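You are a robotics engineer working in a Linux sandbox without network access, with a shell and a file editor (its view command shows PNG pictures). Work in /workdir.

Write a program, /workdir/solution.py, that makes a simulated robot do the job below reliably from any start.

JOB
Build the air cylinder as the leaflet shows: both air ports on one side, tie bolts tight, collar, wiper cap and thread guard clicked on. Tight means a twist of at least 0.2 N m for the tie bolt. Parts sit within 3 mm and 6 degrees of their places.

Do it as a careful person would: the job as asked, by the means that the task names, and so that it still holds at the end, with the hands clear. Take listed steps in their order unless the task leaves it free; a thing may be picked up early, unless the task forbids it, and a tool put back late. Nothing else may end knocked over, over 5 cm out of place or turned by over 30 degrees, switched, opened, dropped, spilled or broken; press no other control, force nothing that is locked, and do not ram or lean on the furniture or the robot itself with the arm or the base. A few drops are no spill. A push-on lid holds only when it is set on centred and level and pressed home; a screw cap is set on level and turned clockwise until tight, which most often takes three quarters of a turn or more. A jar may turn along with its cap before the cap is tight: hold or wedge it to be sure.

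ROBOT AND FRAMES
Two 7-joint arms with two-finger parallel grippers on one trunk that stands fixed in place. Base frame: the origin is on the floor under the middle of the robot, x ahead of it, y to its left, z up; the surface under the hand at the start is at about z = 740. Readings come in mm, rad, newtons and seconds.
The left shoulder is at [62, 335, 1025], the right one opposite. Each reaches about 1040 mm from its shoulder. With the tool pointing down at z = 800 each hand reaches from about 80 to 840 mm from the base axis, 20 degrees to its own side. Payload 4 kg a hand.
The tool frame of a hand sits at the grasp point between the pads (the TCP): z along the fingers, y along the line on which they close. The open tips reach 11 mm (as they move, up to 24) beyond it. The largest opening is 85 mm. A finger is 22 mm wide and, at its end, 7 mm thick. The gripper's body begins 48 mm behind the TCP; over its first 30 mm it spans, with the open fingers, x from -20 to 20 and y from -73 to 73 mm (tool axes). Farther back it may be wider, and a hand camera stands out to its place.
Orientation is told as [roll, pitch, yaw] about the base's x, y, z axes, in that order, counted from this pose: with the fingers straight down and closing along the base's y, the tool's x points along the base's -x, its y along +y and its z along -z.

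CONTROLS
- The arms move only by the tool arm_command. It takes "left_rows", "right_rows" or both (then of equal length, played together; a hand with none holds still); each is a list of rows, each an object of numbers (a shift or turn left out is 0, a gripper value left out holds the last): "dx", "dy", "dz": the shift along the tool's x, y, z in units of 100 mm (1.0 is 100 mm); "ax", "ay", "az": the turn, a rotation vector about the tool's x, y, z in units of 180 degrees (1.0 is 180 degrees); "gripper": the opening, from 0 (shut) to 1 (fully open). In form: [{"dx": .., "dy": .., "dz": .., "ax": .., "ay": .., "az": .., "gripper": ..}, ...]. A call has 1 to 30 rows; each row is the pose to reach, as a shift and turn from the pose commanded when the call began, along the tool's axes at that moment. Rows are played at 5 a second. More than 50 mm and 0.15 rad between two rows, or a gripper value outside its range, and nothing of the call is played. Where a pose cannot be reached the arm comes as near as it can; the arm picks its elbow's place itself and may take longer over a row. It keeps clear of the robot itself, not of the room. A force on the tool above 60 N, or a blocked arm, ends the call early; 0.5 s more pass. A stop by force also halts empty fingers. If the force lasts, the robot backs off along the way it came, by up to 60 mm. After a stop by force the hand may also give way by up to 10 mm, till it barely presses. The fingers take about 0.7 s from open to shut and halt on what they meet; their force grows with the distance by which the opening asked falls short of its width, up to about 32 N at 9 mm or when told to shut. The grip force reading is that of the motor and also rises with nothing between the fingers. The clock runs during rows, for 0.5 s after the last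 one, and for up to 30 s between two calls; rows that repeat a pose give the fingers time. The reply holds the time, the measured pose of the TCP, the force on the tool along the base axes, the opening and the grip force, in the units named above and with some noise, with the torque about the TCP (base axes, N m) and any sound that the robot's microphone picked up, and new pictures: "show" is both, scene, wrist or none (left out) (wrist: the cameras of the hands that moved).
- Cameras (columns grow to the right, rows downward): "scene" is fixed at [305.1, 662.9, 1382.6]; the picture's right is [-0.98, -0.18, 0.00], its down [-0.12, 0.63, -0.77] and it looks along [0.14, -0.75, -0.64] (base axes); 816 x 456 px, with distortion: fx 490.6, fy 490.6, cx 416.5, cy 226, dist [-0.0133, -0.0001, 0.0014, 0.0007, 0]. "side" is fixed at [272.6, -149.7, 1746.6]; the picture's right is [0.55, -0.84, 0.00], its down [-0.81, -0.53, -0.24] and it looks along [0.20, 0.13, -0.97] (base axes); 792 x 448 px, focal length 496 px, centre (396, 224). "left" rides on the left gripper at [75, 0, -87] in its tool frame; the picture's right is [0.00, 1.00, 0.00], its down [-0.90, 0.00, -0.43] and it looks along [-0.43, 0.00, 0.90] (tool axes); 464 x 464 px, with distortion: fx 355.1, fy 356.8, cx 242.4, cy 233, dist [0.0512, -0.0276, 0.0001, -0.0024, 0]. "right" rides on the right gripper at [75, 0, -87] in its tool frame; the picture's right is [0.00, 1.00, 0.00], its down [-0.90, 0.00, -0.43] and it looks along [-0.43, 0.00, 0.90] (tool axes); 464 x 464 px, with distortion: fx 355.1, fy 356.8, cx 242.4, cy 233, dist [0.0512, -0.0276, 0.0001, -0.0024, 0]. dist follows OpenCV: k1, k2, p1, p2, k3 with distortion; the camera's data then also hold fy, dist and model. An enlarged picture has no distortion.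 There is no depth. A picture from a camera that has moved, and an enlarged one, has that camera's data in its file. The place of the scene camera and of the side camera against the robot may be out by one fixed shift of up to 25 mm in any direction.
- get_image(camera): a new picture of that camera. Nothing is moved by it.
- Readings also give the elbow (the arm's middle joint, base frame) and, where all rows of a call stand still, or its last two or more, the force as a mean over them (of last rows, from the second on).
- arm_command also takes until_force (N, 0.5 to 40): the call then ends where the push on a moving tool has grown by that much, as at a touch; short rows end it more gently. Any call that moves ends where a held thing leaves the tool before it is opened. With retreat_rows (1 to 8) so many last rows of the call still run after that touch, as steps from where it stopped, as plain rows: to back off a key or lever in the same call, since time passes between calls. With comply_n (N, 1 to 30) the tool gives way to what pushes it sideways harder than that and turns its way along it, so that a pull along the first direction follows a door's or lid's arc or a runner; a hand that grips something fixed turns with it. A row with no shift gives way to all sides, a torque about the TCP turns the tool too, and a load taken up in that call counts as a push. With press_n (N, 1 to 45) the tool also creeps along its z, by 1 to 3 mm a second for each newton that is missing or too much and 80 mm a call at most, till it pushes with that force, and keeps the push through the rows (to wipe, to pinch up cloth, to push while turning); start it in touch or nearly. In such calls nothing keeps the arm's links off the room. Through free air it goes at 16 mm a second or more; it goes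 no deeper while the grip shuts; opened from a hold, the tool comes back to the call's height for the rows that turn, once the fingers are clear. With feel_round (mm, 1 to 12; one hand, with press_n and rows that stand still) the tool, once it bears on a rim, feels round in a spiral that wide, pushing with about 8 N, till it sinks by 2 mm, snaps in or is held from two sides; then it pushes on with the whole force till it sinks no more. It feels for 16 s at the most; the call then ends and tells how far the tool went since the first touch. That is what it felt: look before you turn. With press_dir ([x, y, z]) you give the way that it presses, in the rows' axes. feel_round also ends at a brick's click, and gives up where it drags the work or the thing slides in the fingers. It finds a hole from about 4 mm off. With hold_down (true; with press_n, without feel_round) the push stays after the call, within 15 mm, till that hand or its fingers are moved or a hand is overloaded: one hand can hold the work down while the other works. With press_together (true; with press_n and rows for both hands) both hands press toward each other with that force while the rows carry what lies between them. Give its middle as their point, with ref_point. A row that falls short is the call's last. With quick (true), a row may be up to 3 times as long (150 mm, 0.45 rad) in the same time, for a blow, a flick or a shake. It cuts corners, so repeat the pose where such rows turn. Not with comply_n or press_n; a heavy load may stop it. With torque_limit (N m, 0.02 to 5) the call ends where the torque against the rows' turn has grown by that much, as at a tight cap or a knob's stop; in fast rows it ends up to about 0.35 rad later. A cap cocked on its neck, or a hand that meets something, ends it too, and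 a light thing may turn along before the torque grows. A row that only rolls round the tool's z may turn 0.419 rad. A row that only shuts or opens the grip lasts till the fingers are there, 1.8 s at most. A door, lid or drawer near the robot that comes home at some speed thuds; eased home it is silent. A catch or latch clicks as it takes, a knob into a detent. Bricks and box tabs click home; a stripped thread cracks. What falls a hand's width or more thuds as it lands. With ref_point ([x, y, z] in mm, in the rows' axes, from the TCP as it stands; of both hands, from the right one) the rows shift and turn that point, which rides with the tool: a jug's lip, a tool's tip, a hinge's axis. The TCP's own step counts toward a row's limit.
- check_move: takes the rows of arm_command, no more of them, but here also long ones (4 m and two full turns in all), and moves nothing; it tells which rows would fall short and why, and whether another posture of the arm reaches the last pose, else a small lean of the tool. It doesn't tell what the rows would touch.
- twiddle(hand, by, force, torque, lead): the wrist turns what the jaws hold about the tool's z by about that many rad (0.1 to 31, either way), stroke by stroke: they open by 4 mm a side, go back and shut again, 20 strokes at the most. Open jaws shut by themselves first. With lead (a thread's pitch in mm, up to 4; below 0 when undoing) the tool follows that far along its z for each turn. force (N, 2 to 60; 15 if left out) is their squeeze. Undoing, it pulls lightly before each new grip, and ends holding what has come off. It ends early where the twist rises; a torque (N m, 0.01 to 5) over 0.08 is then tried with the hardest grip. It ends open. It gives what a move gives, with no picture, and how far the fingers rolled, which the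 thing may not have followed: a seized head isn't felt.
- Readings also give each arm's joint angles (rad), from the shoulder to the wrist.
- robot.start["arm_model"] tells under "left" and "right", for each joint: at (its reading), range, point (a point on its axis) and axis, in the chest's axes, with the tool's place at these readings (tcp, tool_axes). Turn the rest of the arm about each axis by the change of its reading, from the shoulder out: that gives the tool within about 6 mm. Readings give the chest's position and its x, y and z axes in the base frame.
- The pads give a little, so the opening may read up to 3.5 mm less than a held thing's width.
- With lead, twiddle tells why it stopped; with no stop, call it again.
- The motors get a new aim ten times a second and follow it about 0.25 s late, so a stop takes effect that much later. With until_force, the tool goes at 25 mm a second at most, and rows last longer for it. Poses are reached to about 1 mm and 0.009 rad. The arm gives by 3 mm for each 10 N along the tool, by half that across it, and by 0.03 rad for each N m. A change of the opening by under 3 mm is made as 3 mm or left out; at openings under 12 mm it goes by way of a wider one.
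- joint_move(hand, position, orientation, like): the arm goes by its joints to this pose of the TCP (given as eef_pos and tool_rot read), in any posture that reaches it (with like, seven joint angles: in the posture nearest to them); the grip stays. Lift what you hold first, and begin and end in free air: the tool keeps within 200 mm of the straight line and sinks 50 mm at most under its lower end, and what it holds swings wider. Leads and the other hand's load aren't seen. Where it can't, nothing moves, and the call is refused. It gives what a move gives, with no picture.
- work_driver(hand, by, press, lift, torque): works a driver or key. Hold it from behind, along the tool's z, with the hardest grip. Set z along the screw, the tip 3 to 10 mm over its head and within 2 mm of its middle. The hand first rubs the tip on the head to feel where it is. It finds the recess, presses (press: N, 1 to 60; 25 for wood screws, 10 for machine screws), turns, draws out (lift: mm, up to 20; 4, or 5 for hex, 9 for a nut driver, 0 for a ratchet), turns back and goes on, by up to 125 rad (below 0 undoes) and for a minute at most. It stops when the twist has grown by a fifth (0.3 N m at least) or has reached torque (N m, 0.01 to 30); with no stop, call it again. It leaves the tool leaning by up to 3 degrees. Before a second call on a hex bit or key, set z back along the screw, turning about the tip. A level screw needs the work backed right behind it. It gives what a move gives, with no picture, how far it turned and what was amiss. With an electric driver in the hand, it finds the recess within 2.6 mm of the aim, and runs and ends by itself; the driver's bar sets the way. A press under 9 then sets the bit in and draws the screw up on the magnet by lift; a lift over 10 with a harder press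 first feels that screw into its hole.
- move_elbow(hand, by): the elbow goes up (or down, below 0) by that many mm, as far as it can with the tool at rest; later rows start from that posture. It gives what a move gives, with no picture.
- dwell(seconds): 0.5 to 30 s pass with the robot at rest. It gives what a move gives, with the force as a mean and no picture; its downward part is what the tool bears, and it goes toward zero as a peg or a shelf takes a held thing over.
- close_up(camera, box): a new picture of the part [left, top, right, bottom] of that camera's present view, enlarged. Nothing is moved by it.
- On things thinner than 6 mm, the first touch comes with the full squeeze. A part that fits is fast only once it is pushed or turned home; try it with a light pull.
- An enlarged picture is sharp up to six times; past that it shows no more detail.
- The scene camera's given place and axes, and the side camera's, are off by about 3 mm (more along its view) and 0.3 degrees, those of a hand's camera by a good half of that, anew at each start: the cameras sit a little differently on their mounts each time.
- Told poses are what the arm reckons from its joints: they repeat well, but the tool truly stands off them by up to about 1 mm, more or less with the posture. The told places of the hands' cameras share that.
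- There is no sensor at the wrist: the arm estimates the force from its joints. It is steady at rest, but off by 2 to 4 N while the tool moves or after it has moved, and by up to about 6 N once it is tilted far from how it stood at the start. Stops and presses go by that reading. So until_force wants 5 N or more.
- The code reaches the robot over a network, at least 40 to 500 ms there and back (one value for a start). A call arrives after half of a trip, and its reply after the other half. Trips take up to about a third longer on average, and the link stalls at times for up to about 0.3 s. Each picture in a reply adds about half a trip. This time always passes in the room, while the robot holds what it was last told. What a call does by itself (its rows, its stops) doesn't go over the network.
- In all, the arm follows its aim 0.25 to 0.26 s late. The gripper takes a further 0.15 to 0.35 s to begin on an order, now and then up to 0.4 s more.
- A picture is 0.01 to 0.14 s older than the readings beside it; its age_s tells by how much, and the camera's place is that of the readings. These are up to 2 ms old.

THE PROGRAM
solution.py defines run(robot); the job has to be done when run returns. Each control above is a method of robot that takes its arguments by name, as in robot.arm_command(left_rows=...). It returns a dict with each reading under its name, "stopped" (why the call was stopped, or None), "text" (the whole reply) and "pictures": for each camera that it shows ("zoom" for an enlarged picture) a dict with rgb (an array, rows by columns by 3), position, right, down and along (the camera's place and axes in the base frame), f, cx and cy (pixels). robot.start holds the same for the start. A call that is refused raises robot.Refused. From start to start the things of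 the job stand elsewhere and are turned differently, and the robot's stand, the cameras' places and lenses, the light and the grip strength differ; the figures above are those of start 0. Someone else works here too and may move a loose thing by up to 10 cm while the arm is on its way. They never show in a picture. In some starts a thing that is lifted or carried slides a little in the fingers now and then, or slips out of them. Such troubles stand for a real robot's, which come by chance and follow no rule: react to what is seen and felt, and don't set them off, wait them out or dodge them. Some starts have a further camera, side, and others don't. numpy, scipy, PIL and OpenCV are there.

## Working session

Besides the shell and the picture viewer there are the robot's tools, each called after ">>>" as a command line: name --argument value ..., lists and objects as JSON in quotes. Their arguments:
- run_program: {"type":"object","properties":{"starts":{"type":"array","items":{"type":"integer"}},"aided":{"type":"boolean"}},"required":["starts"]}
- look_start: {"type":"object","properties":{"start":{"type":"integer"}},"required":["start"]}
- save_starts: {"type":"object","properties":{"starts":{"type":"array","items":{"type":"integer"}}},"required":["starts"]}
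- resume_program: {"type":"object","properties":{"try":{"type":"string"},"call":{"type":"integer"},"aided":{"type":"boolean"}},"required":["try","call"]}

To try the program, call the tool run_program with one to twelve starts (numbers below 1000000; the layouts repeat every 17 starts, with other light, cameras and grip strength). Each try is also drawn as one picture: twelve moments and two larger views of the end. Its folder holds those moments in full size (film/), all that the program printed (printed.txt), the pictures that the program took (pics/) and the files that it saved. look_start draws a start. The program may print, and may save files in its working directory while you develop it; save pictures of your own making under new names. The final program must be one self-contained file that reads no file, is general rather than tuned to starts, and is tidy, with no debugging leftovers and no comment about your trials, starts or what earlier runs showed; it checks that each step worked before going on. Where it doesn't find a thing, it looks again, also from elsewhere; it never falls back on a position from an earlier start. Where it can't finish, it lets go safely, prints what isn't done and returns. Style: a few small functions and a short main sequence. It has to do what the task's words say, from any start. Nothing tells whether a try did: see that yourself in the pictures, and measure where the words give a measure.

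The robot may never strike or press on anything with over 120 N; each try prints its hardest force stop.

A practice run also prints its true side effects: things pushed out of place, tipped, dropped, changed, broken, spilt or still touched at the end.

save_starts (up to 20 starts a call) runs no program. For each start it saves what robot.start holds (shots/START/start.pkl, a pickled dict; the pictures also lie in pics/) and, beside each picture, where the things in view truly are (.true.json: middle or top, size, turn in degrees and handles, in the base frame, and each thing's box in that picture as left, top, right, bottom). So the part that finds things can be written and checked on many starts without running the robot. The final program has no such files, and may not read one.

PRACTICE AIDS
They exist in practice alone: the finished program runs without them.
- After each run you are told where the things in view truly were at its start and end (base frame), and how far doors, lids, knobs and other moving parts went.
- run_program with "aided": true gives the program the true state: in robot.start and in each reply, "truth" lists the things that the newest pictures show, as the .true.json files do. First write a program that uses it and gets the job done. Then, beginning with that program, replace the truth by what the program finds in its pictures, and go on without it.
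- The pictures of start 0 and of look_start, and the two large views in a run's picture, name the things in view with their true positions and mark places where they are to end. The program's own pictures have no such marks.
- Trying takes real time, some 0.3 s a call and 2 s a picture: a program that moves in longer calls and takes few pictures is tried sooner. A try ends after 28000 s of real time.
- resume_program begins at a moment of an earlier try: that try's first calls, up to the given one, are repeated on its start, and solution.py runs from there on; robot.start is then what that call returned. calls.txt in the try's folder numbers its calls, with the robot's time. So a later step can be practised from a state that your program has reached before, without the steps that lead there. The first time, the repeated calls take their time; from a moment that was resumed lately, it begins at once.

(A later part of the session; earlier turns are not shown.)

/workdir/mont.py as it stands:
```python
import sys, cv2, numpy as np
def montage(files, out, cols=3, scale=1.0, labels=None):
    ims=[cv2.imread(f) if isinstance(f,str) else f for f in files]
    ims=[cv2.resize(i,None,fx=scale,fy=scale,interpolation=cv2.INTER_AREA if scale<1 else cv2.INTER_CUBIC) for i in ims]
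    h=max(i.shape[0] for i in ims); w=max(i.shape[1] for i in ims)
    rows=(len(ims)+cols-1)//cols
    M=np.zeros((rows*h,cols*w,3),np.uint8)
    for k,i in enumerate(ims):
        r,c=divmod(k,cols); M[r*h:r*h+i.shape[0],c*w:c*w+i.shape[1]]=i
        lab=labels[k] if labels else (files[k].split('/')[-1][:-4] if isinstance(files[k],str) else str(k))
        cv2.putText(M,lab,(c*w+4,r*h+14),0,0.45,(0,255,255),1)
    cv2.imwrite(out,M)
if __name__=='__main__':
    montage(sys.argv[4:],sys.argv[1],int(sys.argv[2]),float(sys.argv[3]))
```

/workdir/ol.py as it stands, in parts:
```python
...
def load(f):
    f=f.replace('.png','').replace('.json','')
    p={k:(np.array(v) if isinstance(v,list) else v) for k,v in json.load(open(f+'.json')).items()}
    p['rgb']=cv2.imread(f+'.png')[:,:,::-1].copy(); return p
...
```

```bash
cd /workdir; cat src/d_bench.py; cat core.py
```

```text
# ---------------------------------------------------------------- the bench

MARGINS = (0, 2, 4, 8, 14, 24)
CROWDING = np.array([np.inf, 8, 4, 2, 0.8, 0.3, 0])  # cost by the number of margins that are kept
RACK_TOP = np.array([(-25, -43, 42), (25, -43, 42), (25, -267, 42), (-25, -267, 42)], float)
LEAFLET_FACE = np.array([(0, -210, 1), (0, 210, 1), (145, 210, 251), (145, -210, 251)], float)
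RAILS = 13.7  # the barrel seal is laid out on two rails of this height
# Distinct colours come first, so that the grey parts are looked for among fewer things.
PLAIN_FIRST = ('barrel seal', 'stepped seal', 'piston seal', 'piston seal', 'bumper ring', 'wiper cap', 'thread guard',
               'collar', 'magnet ring', 'guide bush', 'head', 'base', 'piston disc', 'guide ring', 'barrel', 'piston rod')
LONG = ('piston rod', 'barrel', 'tie bolt', 'guide bush')


class Relief:
    """Height maps of what stands on the bench, widened by each of the margins."""
    CORNER, CELL = np.array([0, -750]), 2.0

    def __init__(self, solids):
        top = np.full((750, 600), TABLE, np.float32)
        for solid in sorted(solids, key=lambda s: s[:, 2].max()):
            cells = np.rint((solid[:, :2] - self.CORNER) / self.CELL).astype(np.int32)
            cv2.fillConvexPoly(top, cv2.convexHull(cells), float(solid[:, 2].max()))
        self.maps = [cv2.dilate(top, cv2.getStructuringElement(cv2.MORPH_ELLIPSE, (m + 1, m + 1))) for m in MARGINS]

    def rises(self, P, slack=np.inf):
        """For each margin: how far each set of points has to go up to keep it. `slack` caps the margin below."""
        i, j = np.moveaxis(np.rint((P[..., :2] - self.CORNER) / self.CELL).astype(int), -1, 0)
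        cells = j.clip(0, 749) * 600 + i.clip(0, 599)
        return np.array([(top.take(cells) + np.minimum(m, slack) - P[..., 2]).max(-1) for m, top in zip(MARGINS, self.maps)])

    def crowding(self, P, slack=np.inf):
        return CROWDING[(self.rises(P, slack) <= 0.01).sum(0)]


class Bench:
    """What stands where: the furniture, the loose parts, and the cylinder as far as it is built."""

    def __init__(self):
        self.rack = self.leaflet = None
        self.loose, self.built = [], []

    @property
    def base(self):
        return self.built[0]

    def on_rack(self, P):
        return self.rack[0] + np.asarray(P, float) @ self.rack[1].T

    def fixtures(self):
        at, Q = self.leaflet
        slabs = [at + box((x - 2, 280 - 0.8 * x), (-212, 212), (0, 1.75 * (x + 10))) @ Q.T for x in range(0, 150, 10)]
        return slabs + [self.on_rack(box((-26, 26), ys, (0, top))) for ys, top in (((-267, -43), 42), ((-345, -267), 26))]

    def surroundings(self):
        """The stand of the barrel seal, the two walls, and the work place beyond the tape."""
        return [self.on_rack(box(*spans)) for spans in (
            ((-26, 26), (-43, 38), (0, RAILS - 1)), ((-900, 500), (-800, -457), (0, 900)), ((335, 600), (-800, 900), (0, 900)),
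            ((-320, 335), (460, 900), (0, 80)), ((80, 335), (460, 900), (0, 300)))]

    def solids(self, without=None):
        return self.fixtures() + [s for part in self.loose + self.built if part is not without for s in part.solids()]

    def relief(self, without=None):
        return Relief(self.solids(without) + self.surroundings())

    def in_front_of(self, part, height):
        """What may cover a view from above onto the part at this height."""
        return [np.maximum(s, [-np.inf, -np.inf, height]) for s in self.solids(part) if s[:, 2].max() > height + 1]

    def area(self):
        corners = self.on_rack([(-345, -470, 0), (335, 450, 0)])
        return tuple(zip(*corners[:, :2]))

    def free_places(self):
        return self.on_rack(list(product(range(-280, 200, 12), range(-390, 340, 12), [0])))

    def shift_cylinder(self, anchor, at, Q):
        """Takes the built parts along to where one of them has been seen."""
        spin, old = rz(heading(Q @ anchor.Q.T)), anchor.at.copy()
        for part in self.built:
            part.at, part.Q = np.append(at[:2], old[2]) + spin @ (part.at - old), spin @ part.Q

    def anchor(self):
        """The square part that is on top of the cylinder, by which it is located."""
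        return [part for part in self.built if part.shape.plate][-1]

    def find_fixtures(self, views):
        at, Q, score = locate(views, RACK_TOP, (650, -90, TABLE), 240)
        if score < 0.8:
            raise Trouble('the bolt rack is not in sight')
        self.rack = at, Q
        self.leaflet = locate(views, LEAFLET_FACE, self.on_rack((100, 165, 0)), 90)[:2]
        self.loose = [Part('tie bolt', self.on_rack((0, -71 - 56 * k, 5)), Q) for k in range(4)]

    def find(self, views, name):
        floors = (TABLE + RAILS, TABLE) if name == 'barrel seal' else (TABLE,)
        found = [c for view in views for floor in floors for c in upright_candidates(view, name, floor, self.area())]
        if name in LONG and max((score for score, _ in found), default=0) < 0.45:
            found += [(score + 0.15, part) for view in views for score, part in fallen_candidates(view, name)]
        score, part = max(found, key=lambda t: t[0], default=(0, None))
        return part if score > 0.4 else None

    def update(self, views):
        """Confirms the known parts, and looks for the others. Returns the names of those that are not found."""
        def claim(part):
            for view in views:
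                view.hide(part.solids())

        if self.rack is None:
            self.find_fixtures(views)
        for view in views:
            view.hide(self.fixtures()[:-2])
        known, self.loose, missing = self.loose, [part for part in self.loose if part.name == 'tie bolt'], []
        for part in known:
            score, moved = max((judge(view, part, 4) for view in views), key=lambda t: t[0])
            if part.name != 'tie bolt' and score > 0.4:
                self.loose.append(moved)
        for part in self.loose + self.built:
            claim(part)
        wanted = list(PLAIN_FIRST)
        for part in self.loose + self.built:
            if part.name in wanted:
                wanted.remove(part.name)
        for name in wanted:
            part = self.find(views, name)
            if part is None:
                missing.append(name)
            else:
                (self.built if name == 'base' else self.loose).append(part)
                claim(part)
            if name == 'barrel seal':
                for view in views:
                    view.hide(self.fixtures()[-2:])
        return missing
import cv2
import numpy as np
from scipy.optimize import least_squares
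from scipy.spatial.transform import Rotation as Rot
np.set_printoptions(precision=2,suppress=True,linewidth=200)
UP=np.array([0,0,1.]); DOWN=np.diag([-1.,1,-1]); TABLE=740.
CAM=np.array([75.,0,-87]); ALONG=np.array([-0.431,0,0.9024])
def rz(a): return Rot.from_euler('z',a).as_matrix()
def ry(a): return Rot.from_euler('y',a).as_matrix()
def tool(yaw,lean=0.): return rz(yaw)@ry(-lean)@DOWN
def tip(w): return np.sqrt(57.15**2-(w/2-5.5)**2)-32.25
def wrap(a): return (a+np.pi)%(2*np.pi)-np.pi
def project(pic,P):
    d=np.atleast_2d(P)-pic['position']
    x=d@pic['right']/(d@pic['along']); y=d@pic['down']/(d@pic['along'])
    k=pic.get('dist')
    if k is not None:
        r2=x*x+y*y; s=1+k[0]*r2+k[1]*r2*r2
        x,y=x*s+2*k[2]*x*y+k[3]*(r2+2*x*x), y*s+k[2]*(r2+2*y*y)+2*k[3]*x*y
    return np.stack([pic['f']*x+pic['cx'],pic.get('fy',pic['f'])*y+pic['cy']],-1)
def ring(od,bore,h,co=1.0,ci=1.1):
    a,b=bore/2,od/2
    return [(a+ci,0),(b-co,0),(b,co),(b,h-co),(b-co,h),(a+ci,h),(a,h-ci),(a,ci)]
class Shape:
    def __init__(s,profile,plate=None,hole=30.5,cs=4.7,half=40.):
        s.profile=np.array(profile,float); s.plate=plate; s.hole=hole; s.cs=cs; s.half=half
        s.radius,s.height=s.profile.max(0)
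        s.solid=np.zeros((int(s.height*10)+3,int(s.radius*10)+3),np.uint8)
        cv2.fillPoly(s.solid,[np.round(s.profile*10).astype(np.int32)],1); s.solid=cv2.erode(s.solid,np.ones((3,3)))
    def edges(s,eye):
        P,T=[],[]
        def circle(x,y,r,z):
            a=np.linspace(0,2*np.pi,int(16+2.5*r),endpoint=False)
            P.append(np.c_[x+r*np.cos(a),y+r*np.sin(a),z+0*a]); T.append(np.c_[-np.sin(a),np.cos(a),0*a])
        def line(a,b):
            a,b=np.array(a),np.array(b); n=np.linalg.norm(b-a); k=np.linspace(0,1,int(n/2)+3)[1:-1,None]
            P.append(a+k*(b-a)); T.append(0*k+(b-a)/n)
        az,far=np.arctan2(eye[1],eye[0]),np.hypot(*eye[:2])
        for (r,z),(r2,z2) in zip(s.profile,np.roll(s.profile,-1,0)):
            if r>0 and (s.plate is None or z>s.plate): circle(0,0,r,z)
            if r==r2 and z2>z+2 and far>r>0:
                for a in az+np.arccos(r/far)*np.array([-1,1]): line((r*np.cos(a),r*np.sin(a),z),(r*np.cos(a),r*np.sin(a),z2))
        if s.plate is not None:
            C=np.array([(1,1),(-1,1),(-1,-1),(1,-1)])
            for c,d in zip(C,np.roll(C,1,0)):
                line((*s.half*c,s.plate),(*s.half*d,s.plate)); circle(*s.hole*c,s.cs,s.plate); circle(*s.hole*c,s.cs-1.5,s.plate-1.5)
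        P,T=np.vstack(P),np.vstack(T)
        v=eye-P; v/=np.linalg.norm(v,axis=1,keepdims=True)
        X=P[:,None]+v[:,None]*np.geomspace(0.4,max(s.height,2*s.radius),50)[:,None]
        i=np.round(X[...,2]*10).astype(int); j=np.round(np.hypot(X[...,0],X[...,1])*10).astype(int)
        ok=(i>=0)&(i<s.solid.shape[0])&(j<s.solid.shape[1])
        hid=(s.solid[i*ok,j*ok]*ok).any(1)
        return P[~hid],T[~hid]
def outline(pic,shape,c,Q):
    P,T=shape.edges(np.linalg.solve(Q,pic['position']-c)); P=c+P@Q.T
    uv=project(pic,P); t=project(pic,P+0.1*T@Q.T)-uv; t/=np.linalg.norm(t,axis=1,keepdims=True)+1e-9
    h,w=pic['rgb'].shape[:2]; ok=(uv>2).all(1)&(uv<[w-3,h-3]).all(1)
    return P[ok],uv[ok],np.c_[-t[:,1],t[:,0]][ok]
def strength(pic,uv,n,d):
    if 'soft' not in pic: pic['soft']=cv2.GaussianBlur(pic['rgb'].astype(np.float32),(0,0),0.8)
    X=(uv[:,None]+n[:,None]*d[:,None]).astype(np.float32)
    I=cv2.remap(pic['soft'],X[...,0],X[...,1],cv2.INTER_LINEAR,borderMode=cv2.BORDER_REPLICATE)
    return np.linalg.norm(np.gradient(I,d,axis=1),axis=2)
def pull(pic,uv,n,sig):
    d=np.arange(-np.ceil(3*sig)-1,np.ceil(3*sig)+1.1,0.5); g=strength(pic,uv,n,d)
    g=g*g/(g+6)
    w=g*np.exp(-0.5*(d/sig)**2); m=w.sum(1)+1e-6; off=(w*d).sum(1)/m
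    k=m/np.exp(-0.5*(d/sig)**2).sum()
    return off,k/(k+2)
def slide(pic,P,uv,n,ways):
    return np.stack([((project(pic,P+0.1*w)-uv)*n).sum(1)*10 for w in ways],1)
def search(pic,shape,c,Q,reach,ways=np.eye(3)[:2],pivot=None):
    P,uv,n=outline(pic,shape,c,Q)
    if len(P)<20: return c,0.
    scale=pic['f']/((c-pic['position'])@pic['along'])
    step=max(0.3,0.7/scale); a=np.arange(-reach,reach+step,step)
    key=('coarse',round(step*scale,1))
    if key not in pic:
        I=cv2.GaussianBlur(pic['rgb'].astype(np.float32),(0,0),max(0.7,0.8*step*scale))
        gx,gy=cv2.Sobel(I,-1,1,0),cv2.Sobel(I,-1,0,1)
        E=np.stack([np.linalg.norm(gx*np.cos(t)+gy*np.sin(t),axis=2) for t in np.arange(12)*np.pi/12])
        E=E/(E.max(0)+20); pic[key]=np.pad(E**2-(E**2).mean(0),((0,0),(1,1),(1,1)))
    E=pic[key]; k=np.round(np.arctan2(n[:,1],n[:,0])*12/np.pi).astype(int)%12
    G=np.stack(np.meshgrid(a,a),-1).reshape(-1,2)
    share=1 if pivot is None else 1-((P-c)@Q[:,2:])/pivot
    J=np.stack([project(pic,P+share*w)-uv for w in ways],0)
    X=np.rint(uv+1+np.tensordot(G,J,1)).astype(int)
    s=E[k,X[...,1].clip(0,E.shape[1]-1),X[...,0].clip(0,E.shape[2]-1)].mean(1)
    return c+G[s.argmax()]@ways,float(s.max())
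def refine(pic,shape,c,Q,play,sigs=(2.,1.5,1.5,1.,1.,1.,1.,1.)):
    x=np.zeros(6); play=np.array(play,float)+1e-6
    scale=pic['f']/((c-pic['position'])@pic['along'])
    P0,uv,n=outline(pic,shape,c,Q); P0=P0-c
    if len(P0)<20: return c,Q,0.
    for sig in sigs:
        P=c+x[:3]+Rot.from_rotvec(x[3:]).apply(P0); uv=project(pic,P)
        off,w=pull(pic,uv,n,sig)
        J=slide(pic,P,uv,n,[*np.eye(3),*(np.cross(e,P-c-x[:3])/30 for e in np.eye(3))]); J[:,3:]*=30
        W=w/4
        x+=1.5*np.linalg.solve((J.T*W)@J+np.diag(play**-2),(J.T*W)@off-x/play**2/1.5)
    return c+x[:3],Rot.from_rotvec(x[3:]).as_matrix()@Q,float((w*(abs(off)<0.35)).mean())
SH=dict(
 base=Shape([(0,34),(24.6,34),(24.6,38.8),(23.4,40),(12,40),(12,44),(11,45),(9.7,45),(8.5,43.8),(8.5,21),(0,21)],plate=34-1e-6,hole=30,cs=4.7,half=39.75),
 head=Shape([(16.9,26),(16.9,37.7),(16.6,38),(12.8,38),(12,37.2),(12,18),(8.5,18),(8.5,0),(16.9,0)],plate=26-1e-6,hole=30,cs=4.8,half=39.8),
 purple=Shape(ring(57,50,4,0.9,1.1)), bumper=Shape(ring(40,25,8,1,1)), white=Shape(ring(48.8,25,10,0.9,1)), magnet=Shape(ring(47,25,8,1,1)),
 blue=Shape([(13.5,0),(24,0),(24.4,0.8),(23,4.5),(24.4,8.2),(24,9),(16.8,7),(15,9),(13.5,9),(12.5,8),(12.5,1)]),
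 disc=Shape(ring(48.3,16.8,8,1.1,1)), collar=Shape(ring(28,16.7,12,0.8,1)), barrel=Shape(ring(57,50,96,0.2,1.4)),
 green=Shape([(20.5,0),(23,0),(24.5,1.5),(24.5,6),(28.5,6),(28.5,8.5),(28,9),(21.5,9),(20.5,8)]),
 bush=Shape(ring(23.2,16.8,26,0.8,0.8)), cap=Shape([(15.5,0),(16.2,0.7),(16.2,11),(14.2,13),(8.4,13),(8.4,10),(13,10),(13,0)]), guard=Shape([(0,0),(9.5,0),(9.5,16.5),(8,18),(0,18)]),
 rod=Shape([(0,0),(7,0),(8,1),(8,24),(24,24),(24,28.5),(23.5,29),(12,29),(12,64),(10.5,65.5),(8,65.5),(8,159.5),(5.8,161),(5.8,175),(4.8,176),(0,176)]),
 bolt=Shape([(0,0),(2.5,0),(3,.5),(3,16),(3,135),(7,135),(7,147),(12.3,147),(12.3,161),(0,161)]),knob=Shape([(0,0),(12.2,0),(12.2,14),(0,14)]))
def swing(a,b): 
    a,b=a/np.linalg.norm(a),b/np.linalg.norm(b); return Rot.from_rotvec(np.cross(a,b)).as_matrix()
def fix(p,e):
    A=np.array([p['right'],p['down'],p['along']]).T
    B=A@Rot.from_rotvec(e[3:6]/100).as_matrix()
    return {**p,'position':p['position']+A@e[:3],'right':B[:,0],'down':B[:,1],'along':B[:,2]}
class Arm:
    def __init__(s,robot,hand):
        s.robot,s.hand=robot,hand; s.side=1 if hand=='left' else -1
        s.S=np.array([60,330.*s.side,1025]); s.sign=np.array([-s.side,1,s.side,1,s.side,1,s.side]); s.cal=np.zeros(6)
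        s.take(robot.start); s.sync(); s.off=Rot.from_euler('ZYZ',(s.q*s.sign)[:3]).inv()
        a=s.q*s.sign; s.off=(rz(a[0])@ry(a[1])@rz(a[2])@ry(a[3])@rz(a[4])@ry(a[5])@rz(a[6])).T@s.R
    def take(s,r):
        s.r=r; h=s.hand
        s.pos=np.array(r[h+'_eef_pos']); s.R=Rot.from_euler('xyz',r[h+'_tool_rot']).as_matrix()@DOWN; s.force=np.array(r[h+'_force']); s.width=r[h+'_width']; s.q=np.array(r[h+'_joint angles']); s.elbow=np.array(r[h+'_elbow'])
        return r
    def sync(s): s.cp,s.cR=s.pos.copy(),s.R.copy()
    def ik(s,p,R):
        d=p-309.5*R[:,2]-s.S; D=np.linalg.norm(d); c=(D*D-420.8**2-314.3**2)/(2*420.8*314.3)
        q4=np.arccos(np.clip(c,-1,1)); q1=np.arctan2(d[1],d[0]); q2=np.arctan2(np.hypot(*d[:2]),d[2])-np.arctan2(314.3*np.sin(q4),420.8+314.3*np.cos(q4))
        w=Rot.from_matrix((rz(q1)@ry(q2+q4)).T@R@s.off.T).as_euler('ZYZ')
        return np.array([q1,q2,0,q4,*w])*s.sign
    def ok(s,p,R):
        q=s.ik(p,R); return 0.3<q[3]<2.4 and abs(q[4])<2.8 and 0.25<q[5]<1.95 and abs(q[6])<2.85
    def row(s,p,R,grip=None):
        d=s.cR.T@(np.array(p)-s.cp)/100; a=Rot.from_matrix(s.cR.T@R).as_rotvec()/np.pi
        row=dict(zip(('dx','dy','dz','ax','ay','az'),map(float,[*d,*a])))
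        if grip is not None: row['gripper']=float(np.clip(grip/85,0,1))
        return row
    def go(s,p=None,R=None,grip=None,step=40,astep=0.14,hold=0,**kw):
        p=s.cp if p is None else np.array(p,float); R=s.cR if R is None else R
        p0,Ra=s.cp.copy(),s.cR.copy(); w=Rot.from_matrix(R@Ra.T).as_rotvec()
        n=max(1,int(np.ceil(max(np.linalg.norm(p-p0)/step,np.linalg.norm(w)/astep))))
        P=[(p0+(p-p0)*k/n,Rot.from_rotvec(w*k/n).as_matrix()@Ra) for k in range(1,n+1)]; P+=[P[-1]]*hold
        for i in range(0,len(P),30):
            C=P[i:i+30]
            r=s.take(s.robot.arm_command(**{s.hand+'_rows':[s.row(a,b,grip) for a,b in C]},**kw))
            s.cp,s.cR=C[-1]
            for l in r['text'].split('\n'):
                if not l.startswith(('left_','right_','t:','chest','left joints','right joints','stops so')): print('   >',l[:230])
            if r['stopped'] or 'press_n' in kw or 'comply_n' in kw: s.sync(); break
        return r
    def jm(s,p,R):
        p=np.array(p,float)
        r=s.take(s.robot.joint_move(hand=s.hand,position=p.tolist(),orientation=Rot.from_matrix(R@DOWN).as_euler('xyz').tolist(),like=s.ik(p,R).tolist()))
        s.cp,s.cR=p,R
        if r['stopped']: print('JM',r['stopped']); s.sync()
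    def rep(s,tag=''):
        print(tag,s.hand[0],'t',s.r['t'],s.pos,'err',s.pos-s.cp,'ae',np.degrees(Rot.from_matrix(s.R@s.cR.T).as_rotvec()),'F',s.force,'w',s.width)
    def zoom(s,P,size):
        d=s.R.T@(P-s.pos)-CAM; z=d@ALONG; u=242+355*d[1]/z; v=233+355*(d@[-0.9024,0,-0.431])/z
        h=min(231,max(39,size/2*355/z)); u=np.clip(u,h,463-h); v=np.clip(v,h,463-h)
        return fix(s.robot.close_up(camera=s.hand,box=[int(u-h),int(v-h),int(u-h)+int(2*h),int(v-h)+int(2*h)])['pictures']['zoom'],s.cal)
    def fit(s,name,c,Q=np.eye(3),reach=5,play=(2,2,0.3,0,0,0),tag='',deep=0):
        S=SH[name]; pic=s.zoom(c+Q[:,2]*S.height/2,1.15*np.hypot(2*(55 if S.plate else S.radius),S.height*(0 if S.plate else 0.7))+2*reach)
        v=c-pic['position']; v/=np.linalg.norm(v)
        c1,sc=max((search(pic,S,c+v*d,Q,reach) for d in np.arange(-deep,deep+1,1.5)),key=lambda t:t[1])
        c2,Q2,q=refine(pic,S,c1,Q,play,(3,3,2,2,1.5,1.5)); c2,Q2,q=refine(pic,S,c2,Q2,play)
        print('  fit',tag,name,c2,'moved',c2-c,'rot',np.degrees([-Q2[1,2],Q2[0,2],np.arctan2(Q2[1,0],Q2[0,0])]),round(sc,2),round(q,2))
        return c2,Q2,pic
def calibrate(A,name,c,Q,yaws):
    obs=[]
    for yaw,D in yaws:
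        R=tool(yaw); p=c+[0,0,34]-R@(CAM+D*ALONG); A.jm(p,R); A.go(hold=1); A.rep('cal'); print(A.q,A.ik(p,R))
        c2,Q2,pic=A.fit(name,c,Q,7,(2,2,2,0.003,0.003,0.05)); obs.append((pic,c2+34*Q2[:,2]))
    def res(x):
        out=[]
        for p,X in obs:
            q=fix(p,x[:6]); M=np.array([p['right'],p['down'],p['along']]); B=np.array([q['right'],q['down'],q['along']])
            out.append(q['position']+B.T@M@(X-p['position'])-x[6:9])
        return np.array(out)
    f=least_squares(lambda x:np.r_[res(x).ravel()/0.2,x[:3]/1.5,x[3:6]/0.25,(x[8]-774)/0.5],[0,0,0,0,0,0,*obs[0][1]])
    print('CAL',f.x,res(f.x).std()); A.cal=f.x[:6]; return f.x[6:9]-[0,0,34],Q2
```

```bash
cd /workdir; cat exp_common.py; echo ------; cat exp3_full.py; echo ------; cat exp3.py; echo -----; cat exp4.py
```

```text
def pick(A,name,c,yaw,lean=0,gz=None,w0=None,squeeze=0,hover=930):
    S=SH[name]; c=np.array(c,float); w=2*S.radius if w0 is None else w0; R=tool(yaw,lean)
    gz=1.0 if gz is None else gz   # height of the lowest finger corner above the foot
    def tcp(c): return c+[0,0,gz]-R@[11 if lean else 0,0,tip(w-1)]
    p=tcp(c); A.jm([*p[:2],max(hover,p[2]+60)],R); A.go(p+[0,0,max(50,S.height-gz+25)],grip=min(85,w+16),hold=2)
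    c,_,_=A.fit(name,c,reach=8,tag='pick'); p=tcp(c)
    A.go(p+[0,0,15],step=15); A.go(p,step=5,until_force=6); A.rep('at')
    A.go(grip=squeeze,hold=1); A.rep('gripped'); print('  gf',A.r[A.hand+'_grip_force'])
    h=A.R.T@(c-A.pos); hQ=A.R.T
    A.go(p+[0,0,20],step=8); A.go([*p[:2],hover],hold=2); A.rep('lifted')
    return h,hQ
def inhand(A,name,h,hQ):
    c,Q,_=A.fit(name,A.pos+A.R@h,A.R@hQ,3,(1.5,1.5,1.5,0.05,0.05,0),tag='hand',deep=4.5); return A.R.T@(c-A.pos),A.R.T@Q
def place(A,name,h,hQ,goal,top,yaw,lean=0,w=None,hover=930,force=6,stop=0):
    R=tool(yaw,lean); goal=np.array(goal,float)
    p=goal-R@h; up=top-goal[2]
    A.jm([*p[:2],max(hover,p[2]+up+20)],R); A.go(p+[0,0,up+12],hold=1)
    h,hQ=inhand(A,name,h,hQ); p=goal-R@h
    A.go(p+[0,0,up+4],hold=1); A.rep('over')
    A.go(p+[0,0,stop-1.5],step=4,until_force=force); A.rep('down'); print('  foot',A.pos+A.R@h,'goal',goal)
    return h
def let_go(A,w,hover):
    A.go(grip=w,hold=2); A.rep('open'); A.go([*A.cp[:2],hover],hold=1)
def say(r): print('\n'.join(l[:300] for l in r['text'].split('\n') if not l.startswith(('left_','right_','chest','left joints','right joints','stops so'))))
def bolt_in_hand(A,top):
    c,_,_=A.fit('knob',A.pos+A.R@top-[0,0,14],reach=3,play=(2,2,.3,0,0,0)); knob=c+[0,0,7]
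    foot=knob-[0,0,154]; pic=A.zoom(foot+[0,0,10],50)
    foot,s=search(pic,SH['bolt'],foot,np.eye(3),10,pivot=154); Q=swing(UP,knob-foot)
    f2,Q2,q=refine(pic,SH['bolt'],foot,Q,(1,1,0,.003,.003,0)); print('  tip',foot-knob,s,f2-foot,q)
    return A.R.T@(f2-A.pos),A.R.T@(knob-A.pos)
------
def run(robot):
    L,Rr=Arm(robot,'left'),Arm(robot,'right')
    L.cal=np.array([0.902,1.327,1.745,-0.116,0.094,0]); Rr.cal=np.array([0.582,1.003,-4.846,-0.092,0.06,0]); B=np.array([447.65,128.95,740.])
    PARK={L:([350,400,1100],tool(1.0)),Rr:([300,-300,1100],tool(1.5))}
    A=L; c=np.array([565.1,-40,753.7]); R=tool(0.2)
    def tcp(c): return c+[0,0,0.5]-R@[0,-26.75,tip(3)]
    p=tcp(c); A.jm([*p[:2],950],R)
    A.go(grip=20,hold=3); A.go(p+[0,0,50],hold=2)
    c,_,_=A.fit('purple',c,reach=8,tag='pick'); c[2]=753.7; p=tcp(c)
    A.go(p+[0,0,15],step=15); A.go(p,step=5,until_force=6)
    A.go(grip=0,hold=4)
    h=A.R.T@(c-A.pos); hQ=A.R.T
    A.go(p+[0,0,20],step=4,hold=2); h,hQ=inhand(A,'purple',h,hQ)
    A.go(p+[0,0,100]); R=tool(0.2)
    p=B+[0,0,41]-R@h
    A.go(p+[0,0,60]); A.go(p+[0,0,6],hold=2); h,hQ=inhand(A,'purple',h,hQ); p=B+[0,0,37]-R@h
    A.go(p+[0,0,8],hold=1); A.go(p,step=2,until_force=5); A.rep('down')
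    A.go(grip=14,hold=3); A.go(A.cp+[0,0,50],step=10,hold=1); L.fit('purple',B+[0,0,34],play=(2,2,2,.03,.03,0),deep=4.5)
    c=np.array([342,76,740.]); R=tool(2.3)
    def tcp(c): return c+[0,0,3]-R@[0,-13.,tip(14)]
    p=tcp(c); A.jm([*p[:2],900],R); A.go(grip=19,hold=3); A.go(p+[0,0,50],hold=2)
    c,_,_=A.fit('bumper',c,reach=8,tag='pick'); p=tcp(c)
    A.go(p+[0,0,15],step=15); A.go(p,step=3,until_force=6); A.rep('at'); A.zoom(c,80)
    A.go(grip=0,hold=4); A.rep('gripped')
    h=A.R.T@(c-A.pos); hQ=A.R.T
    A.go(p+[0,0,20],step=4,hold=2); h,hQ=inhand(A,'bumper',h,hQ)
    A.go(p+[0,0,100]); p=B+[0,0,46]-R@h
    A.go(p+[0,0,60]); A.go(p+[0,0,6],hold=2); h,hQ=inhand(A,'bumper',h,hQ); p=B+[0,0,38]-R@h
    A.go(p+[0,0,9],hold=1); A.go(p,step=2,until_force=5); A.rep('down')
    A.go(grip=19,hold=3); A.rep('open'); A.go(A.cp+[0,0,50],step=10,hold=1); L.fit('bumper',B+[0,0,40],play=(2,2,2,.03,.03,0),deep=4.5)
    L.jm(*PARK[L])
    h,hQ=pick(Rr,'rod',[309,-172,740],1.2,gz=176-45,w0=16,hover=1010); h=place(Rr,'rod',h,hQ,B+[0,0,24],788,1.4,hover=1010); let_go(Rr,40,1010)
    z=53
    for A,name,xy,yaw in ((Rr,'blue',(372,-254),1.2),(Rr,'white',(477,-140),1.9),(L,'magnet',(317,264),1.4),(Rr,'blue',(393,-172),1.2),(Rr,'disc',(365,-69),1.6),(L,'collar',(491,0),0.9)):
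        O=L if A is Rr else Rr
        if np.linalg.norm(O.pos-PARK[O][0])>5: O.jm(*PARK[O])
        h,hQ=pick(A,name,[*xy,740],yaw,hover=1010); h=place(A,name,h,hQ,B+[0,0,z],940,1.4,hover=1010,stop=875-740-z); let_go(A,2*SH[name].radius+14,1010)
        A.fit(name,B+[0,0,z],play=(2,2,2,.03,.03,0),deep=4.5); z+=SH[name].height
    A=L; R=tool(1.4,0.56); p=B+[0,0,110]-R@[11,0,tip(18)]
    A.jm(p+[0,0,150],R); A.go(grip=30,hold=3); A.go(p+[0,0,25],step=20,until_force=8,hold=1); A.rep('above'); A.fit('collar',B+[0,0,98],play=(2,2,2,.03,.03,0),deep=4.5)
    A.go(grip=19,hold=3); A.zoom(B+[0,0,110],90)
    A.go(p+[0,0,-4],step=4,until_force=6); A.rep('touch')
    r=A.go(hold=9,press_n=25,press_dir=(R.T@[0,0,-1.]).tolist()); A.rep('pressed'); print(r.keys())
    A.go(A.cp+[0,0,25],hold=1); A.fit('collar',B+[0,0,98],play=(2,2,2,.03,.03,0),deep=4.5)
------
def run(robot):
    L,Rr=Arm(robot,'left'),Arm(robot,'right')
    L.cal=np.array([0.902,1.327,1.745,-0.116,0.094,0]); Rr.cal=np.array([0.582,1.003,-4.846,-0.092,0.06,0]); B=np.array([447.65,128.95,740.])
    PARK={L:([350,400,1100],tool(1.0)),Rr:([300,-300,1100],tool(1.5))}
    A=L; c=np.array([565.1,-40,753.7]); R=tool(0.2)
    def tcp(c): return c+[0,0,0.5]-R@[0,-26.75,tip(3)]
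    p=tcp(c); A.jm([*p[:2],950],R)
    A.go(grip=20,hold=3); A.go(p+[0,0,50],hold=2)
    c,_,_=A.fit('purple',c,reach=8,tag='pick'); c[2]=753.7; p=tcp(c)
    A.go(p+[0,0,15],step=15); A.go(p,step=5,until_force=6)
    A.go(grip=0,hold=4)
    h=A.R.T@(c-A.pos); hQ=A.R.T
    A.go(p+[0,0,20],step=4,hold=2); h,hQ=inhand(A,'purple',h,hQ)
    A.go(p+[0,0,100]); R=tool(0.2)
    p=B+[0,0,41]-R@h
    A.go(p+[0,0,60]); A.go(p+[0,0,6],hold=2); h,hQ=inhand(A,'purple',h,hQ); p=B+[0,0,37]-R@h
    A.go(p+[0,0,8],hold=1); A.go(p,step=2,until_force=5); A.rep('down')
    A.go(grip=14,hold=3); A.go(A.cp+[0,0,50],step=10,hold=1); L.fit('purple',B+[0,0,34],play=(2,2,2,.03,.03,0),deep=4.5)
    h,hQ=pick(L,'bumper',[342,76,740],2.3,squeeze=31); hQ=np.diag([-1,L.width/40+0.02,-1]); h=place(L,'bumper',h,hQ,B+[0,0,47],785,2.3); let_go(L,52,930); L.fit('bumper',B+[0,0,40],play=(2,2,2,.03,.03,0))
    L.jm(*PARK[L])
    h,hQ=pick(Rr,'rod',[309,-172,740],1.2,gz=176-45,w0=16,hover=1010); h=place(Rr,'rod',h,hQ,B+[0,0,24],788,1.4,hover=1010); let_go(Rr,40,1010)
    z=53
    for A,name,xy,yaw in ((Rr,'blue',(372,-254),1.2),(Rr,'white',(477,-140),1.9),(L,'magnet',(317,264),1.4),(Rr,'blue',(393,-172),1.2),(Rr,'disc',(365,-69),1.6),(L,'collar',(491,0),0.9)):
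        O=L if A is Rr else Rr
        if np.linalg.norm(O.pos-PARK[O][0])>5: O.jm(*PARK[O])
        h,hQ=pick(A,name,[*xy,740],yaw,hover=1010); h=place(A,name,h,hQ,B+[0,0,z],940,1.4,hover=1010,stop=875-740-z); let_go(A,2*SH[name].radius+14,1010)
        A.fit(name,B+[0,0,z],play=(2,2,2,.03,.03,0),deep=4.5); z+=SH[name].height
    A=L; R=tool(1.4,0.56); p=B+[0,0,110]-R@[11,0,tip(18)]
    A.jm(p+[0,0,150],R); A.go(grip=30,hold=3); A.go(p+[0,0,25],step=20,until_force=8,hold=1); A.rep('above'); A.fit('collar',B+[0,0,98],play=(2,2,2,.03,.03,0),deep=4.5)
    A.go(grip=19,hold=3); A.zoom(B+[0,0,110],90)
    A.go(p+[0,0,-4],step=4,until_force=6); A.rep('touch')
    r=A.go(hold=9,press_n=25,press_dir=(R.T@[0,0,-1.]).tolist()); A.rep('pressed'); print(r.keys())
    A.go(A.cp+[0,0,25],hold=1); A.fit('collar',B+[0,0,98],play=(2,2,2,.03,.03,0),deep=4.5)
    A.go(A.cp+[0,0,130],grip=30); 
    h,hQ=pick(L,'barrel',[508.6,306,740],1.0,gz=96-11,hover=1070); h=place(L,'barrel',h,hQ,B+[0,0,38],940,1.0,hover=1070,stop=14); let_go(L,75,1010); L.fit('barrel',B+[0,0,38],play=(2,2,2,.03,.03,0),deep=4.5)
    h,hQ=pick(L,'green',[560,150,740],1.57,gz=3,hover=1010); L.zoom(L.pos,100)
-----
def run(robot):
    L,Rr=Arm(robot,'left'),Arm(robot,'right')
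    L.cal=np.array([0.902,1.327,1.745,-0.116,0.094,0]); Rr.cal=np.array([0.582,1.003,-4.846,-0.092,0.06,0]); B=np.array([447.65,128.95,740.])
    A=Rr
    h,hQ=pick(A,'bush',[652.5,-257,740],1.57,gz=16,hover=1050); h=place(A,'bush',h,hQ,B+[0,0,140],940,2.4,hover=1010); let_go(A,38,990); c,_,_=A.fit('bush',A.pos*[1,1,0]+[0,0,885],play=(2,2,2,.03,.03,0),deep=9)
    A.go(A.cp+[0,0,30])
    h,hQ=pick(A,'cap',[294,-240,740],2.6,gz=2,hover=1010); h=place(A,'cap',h,hQ,B+[0,0,150],940,2.4,hover=1010); A.zoom(B+[0,0,175],80)
    r=A.go(hold=9,press_n=25); A.rep('pressed'); print('  foot',A.pos+A.R@h); A.zoom(B+[0,0,175],80)
    let_go(A,46,990); c,_,_=A.fit('cap',B+[0,0,169],play=(2,2,2,.03,.03,0),deep=9); A.go(A.cp+[0,0,30])
    h,hQ=pick(A,'guard',[287,-80,740],2.6,gz=4,hover=1010); h=place(A,'guard',h,hQ,B+[0,0,175],940,2.4,hover=1010); A.zoom(B+[0,0,195],80)
    r=A.go(hold=9,press_n=25); A.rep('pressed'); print('  foot',A.pos+A.R@h)
    let_go(A,34,990); c,_,_=A.fit('guard',B+[0,0,182],play=(2,2,2,.03,.03,0),deep=6)
    A.jm([400,-200,1100],tool(2.4)); robot.close_up(camera='scene',box=[335,180,475,340])
```

```bash
cd /workdir; cat ol.py; cat t1.py; cat exp5.py
```

```text
# offline helpers
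import json,glob,os,time,numpy as np,cv2
from mont import montage
from lay import truth
np.set_printoptions(precision=2,suppress=True,linewidth=200)
def src(*names):
    g={}
    exec(compile(''.join(open(f).read() for f in sorted(glob.glob('src/*.py')) if not names or os.path.basename(f)[0] in names),'all','exec'),g); return g
def load(f):
    f=f.replace('.png','').replace('.json','')
    p={k:(np.array(v) if isinstance(v,list) else v) for k,v in json.load(open(f+'.json')).items()}
    p['rgb']=cv2.imread(f+'.png')[:,:,::-1].copy(); return p
def surveys():
    for d in sorted(glob.glob('runs/025_*')+glob.glob('runs/026_*')):
        s=int(d.split('start')[1]); yield s,[load(f) for f in sorted(glob.glob(d+'/pics/*.png')) if '/000_' not in f]
NAMES={'cylinder base':'base','cylinder barrel':'barrel','cylinder head':'head'}
def true_parts(s):
    out=[]
    for t in truth(s%17):
        n=NAMES.get(t['name'],t['name']); c=np.array([*t['centre'][:2],t['foot_top_z'][0]],float); a=np.radians(t['yaw'])
        if n in('base','head'):
            out.append((n,c,a,t))
        else: out.append((n,c,a,t))
    return out
def draw(v,items,s=1.5):
    im=cv2.resize(v.told['rgb'][:,:,::-1],None,fx=s,fy=s,interpolation=cv2.INTER_CUBIC)
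    for S,c,Q,col in items:
        P,uv,n=v.outline(S,np.array(c,float),Q)
        for u in uv: cv2.circle(im,tuple(np.round(((u+0.5)*s-0.5)*8).astype(int)),7,col,-1,cv2.LINE_AA,3)
    return im
from ol import *
G=src('a','b','c','d'); globals().update(G)
import pickle,sys
def fingers(p,w=85):
    A=np.array([p['right'],p['down'],p['along']]).T; R=A@np.array([[0,1,0],[-.9024,0,-.431],[-.431,0,.9024]]); pos=p['position']-R@[75,0,-87]
    t=np.sqrt(57.15**2-(w/2-5.5)**2)-32.25
    B=[box((-21,21),(-75,75),(-103,-48))]
    for s in(-1,1): B+=[box((-12,12),(s*w/2,s*(w/2+13)),(t-40,t+1)),box((-19,19),(s*w/2,s*(w/2+32)),(-60,t-30))]
    return [pos+b@R.T for b in B]
LOG=[]
def find(self,views,name):
    floors = (TABLE + RAILS, TABLE) if name == 'barrel seal' else (TABLE,)
    found = [c for view in views for floor in floors for c in upright_candidates(view, name, floor, self.area())]
    if name in LONG and max((score for score, _ in found), default=0) < 0.45:
        found += [(score + 0.15, part) for view in views for score, part in fallen_candidates(view, name)]
    score, part = max(found, key=lambda t: t[0], default=(0, None))
    nxt=max([s for s,q in found if gap(q.at,part.at)>25],default=0); LOG.append(f'{name.split()[-1][:3]}{score*100:.0f}/{nxt*100:.0f}')
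    return part if score > 0.4 else None
Bench.find=find
if __name__=='__main__':
  out={}
  for s,pics in surveys():
    t0=time.time(); B=Bench(); LOG.clear(); miss=B.update([View(p).hide(fingers(p)) for p in pics]); bad=[]
    for n,c,a,t in true_parts(s):
        d=min([(gap(q.point([8 if q.shape.plate else 0,0,q.shape.height/2]),c),k) for k,q in enumerate(B.loose+B.built) if q.name==n],default=(999,0))
        if d[0]>6: bad.append((n,round(d[0])))
    print(s,round(time.time()-t0),' '.join(LOG),miss,bad,flush=True)
    out[s]=(B.rack,B.leaflet,[(q.name,q.at,q.Q) for q in B.loose],[(q.name,q.at,q.Q) for q in B.built])
  pickle.dump(out,open('benches.pkl','wb'))
def run(robot):
    L,Rr=Arm(robot,'left'),Arm(robot,'right')
    R=tool(np.pi,-0.445)
    def park(A): A.jm([240,330*A.side,1120],tool(np.pi))
    park(Rr)
    for A,views in ((L,((450,180),(700,180),(450,-80))),(Rr,((700,-100),(720,-360),(450,-350)))):
        for x,y in views:
            p=np.array([x,y,1190])-R@CAM
            A.jm(p,R); A.go(hold=1); robot.get_image(camera=A.hand)
        if A is L: park(A)
```

View /workdir/start0/pics/000_scene.png

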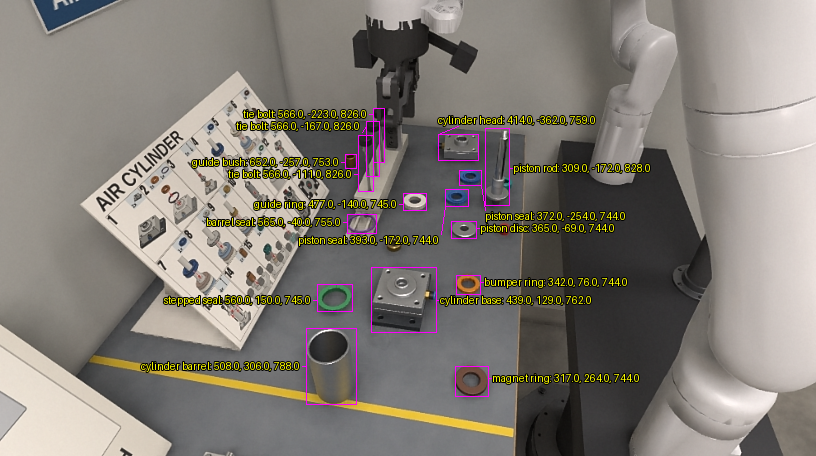

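```bash
cd /workdir; cat > /tmp/c.py <<'E'
import pickle,numpy as np,glob
from scipy.spatial.transform import Rotation as Rot
np.set_printoptions(precision=3,suppress=True,linewidth=200)
for s in range(0,17,2):
    d=pickle.load(open(f'shots/{s}/start.pkl','rb'))
    if s==0: print([k for k in d], d['pictures']['left'].keys())
    for h in ('left',):
        p=d['pictures'][h]; R=Rot.from_euler('xyz',d[h+'_tool_rot']).as_matrix()@np.diag([-1,1,-1])
        print(s,R.T@(np.array(p['position'])-d[h+'_eef_pos']),R.T@p['along'],p['f'],p['cx'],p['cy'],p['rgb'].shape,d['chest position'],d['left_eef_pos'],d['right_eef_pos'])
E
python3 /tmp/c.py; grep -n "calibrate" exp*.py | head; ls runs | tail -30; ls runs/024_start0 runs/024_start0/pics | head -30; cat runs/024_start0/pics/$(ls runs/024_start0/pics | grep zoom.json | head -1)
```

```text
['stopped', 'text', 't', 'left_eef_pos', 'left_tool_rot', 'left_force', 'left_ft_torque', 'left_width', 'left_grip_force', 'left_joint angles', 'left_elbow', 'right_eef_pos', 'right_tool_rot', 'right_force', 'right_ft_torque', 'right_width', 'right_grip_force', 'right_joint angles', 'right_elbow', 'chest position', 'chest axes', 'pictures', 'arm_model'] dict_keys(['position', 'right', 'down', 'along', 'f', 'cx', 'cy', 'fy', 'dist', 'model', 'age_s', 'rgb'])
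0 [ 74.8   -0.15 -86.4 ] [-0.431 -0.     0.902] 355.1 242.4 233.0 (464, 464, 3) [-0.1, -0.2, 1024.8] [451.6, 85.1, 1049.4] [484.5, -397.8, 1096.1]
2 [ 74.8    0.05 -86.3 ] [-0.429 -0.001  0.903] 355.1 242.4 233.0 (464, 464, 3) [0.0, -0.1, 1024.9] [503.3, 205.1, 1046.4] [505.1, -201.6, 1033.3]
4 [ 74.8   0.  -86.8] [-0.43   0.001  0.903] 355.1 242.4 233.0 (464, 464, 3) [0.0, -0.1, 1024.8] [451.3, 87.5, 1110.1] [479.8, -255.8, 1080.6]
6 [ 75.4  -0.1 -86.6] [-0.431  0.001  0.902] 355.1 242.4 233.0 (464, 464, 3) [-0.1, 0.0, 1024.9] [420.3, 186.2, 1076.1] [422.7, -181.7, 1136.7]
8 [ 74.801  -0.173 -86.8  ] [-0.431  0.001  0.903] 355.1 242.4 233.0 (464, 464, 3) [0.0, -0.0, 1024.8] [459.1, 14.8, 1142.5] [426.0, -338.1, 1079.0]
10 [ 75.4  -0.3 -86.3] [-0.432  0.001  0.902] 355.1 242.4 233.0 (464, 464, 3) [-0.1, -0.0, 1024.6] [439.8, 134.6, 1083.3] [417.4, -193.7, 1130.8]
12 [ 74.973  -0.2   -86.45 ] [-0.43   0.     0.903] 355.1 242.4 233.0 (464, 464, 3) [0.1, 0.2, 1024.6] [459.4, -9.1, 1141.7] [435.3, -449.4, 1035.1]
14 [ 75.026   0.1   -87.05 ] [-0.43  -0.001  0.903] 355.1 242.4 233.0 (464, 464, 3) [0.1, 0.0, 1024.8] [433.6, 152.3, 1109.0] [390.4, -242.8, 1120.8]
16 [ 75.2    0.05 -86.8 ] [-0.43  -0.     0.903] 355.1 242.4 233.0 (464, 464, 3) [-0.0, -0.1, 1024.7] [517.2, 166.8, 1041.0] [391.1, -241.9, 1133.0]
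exp1.py:26:    B,Q=calibrate(L,'base',np.array([447,129,740.]),rz(0.012),((0,200),(1.4,260),(2.8,200),(4.2,260)))
exp1.py:30:    B2,Q=calibrate(Rr,'base',np.array([447,129,740.]),rz(0.012),((1.3,200),(2.4,260),(3.5,200),(5.0,220)))
009_start0
010_start0
011_start0
012_start0
013_start0
014_start0
015_start0
016_start0
017_start0
018_start0
019_start0
020_start0
021_start0
022_start0
023_start0
024_start0
025_start17
025_start18
025_start19
025_start20
026_start21
026_start22
026_start23
026_start24
026_start25
026_start27
026_start29
026_start30
026_start32
026_start33
runs/024_start0:
calls.txt
film
film.png
pics
printed.txt
solution.py

runs/024_start0/pics:
303_zoom.json
303_zoom.png
311_zoom.json
311_zoom.png
317_zoom.json
317_zoom.png
321_zoom.json
321_zoom.png
329_zoom.json
329_zoom.png
333_zoom.json
333_zoom.png
335_zoom.json
335_zoom.png
338_zoom.json
338_zoom.png
342_zoom.json
342_zoom.png
350_zoom.json
350_zoom.png
354_zoom.json
{"position": [652.1, -332.3, 917.2], "right": [-1.0, 0.0007, -0.0014], "down": [0.0, 0.9027, 0.4303], "along": [0.0015, 0.4303, -0.9027], "f": 1700.9, "cx": 245.5, "cy": 267.6, "age_s": 0.03}
```

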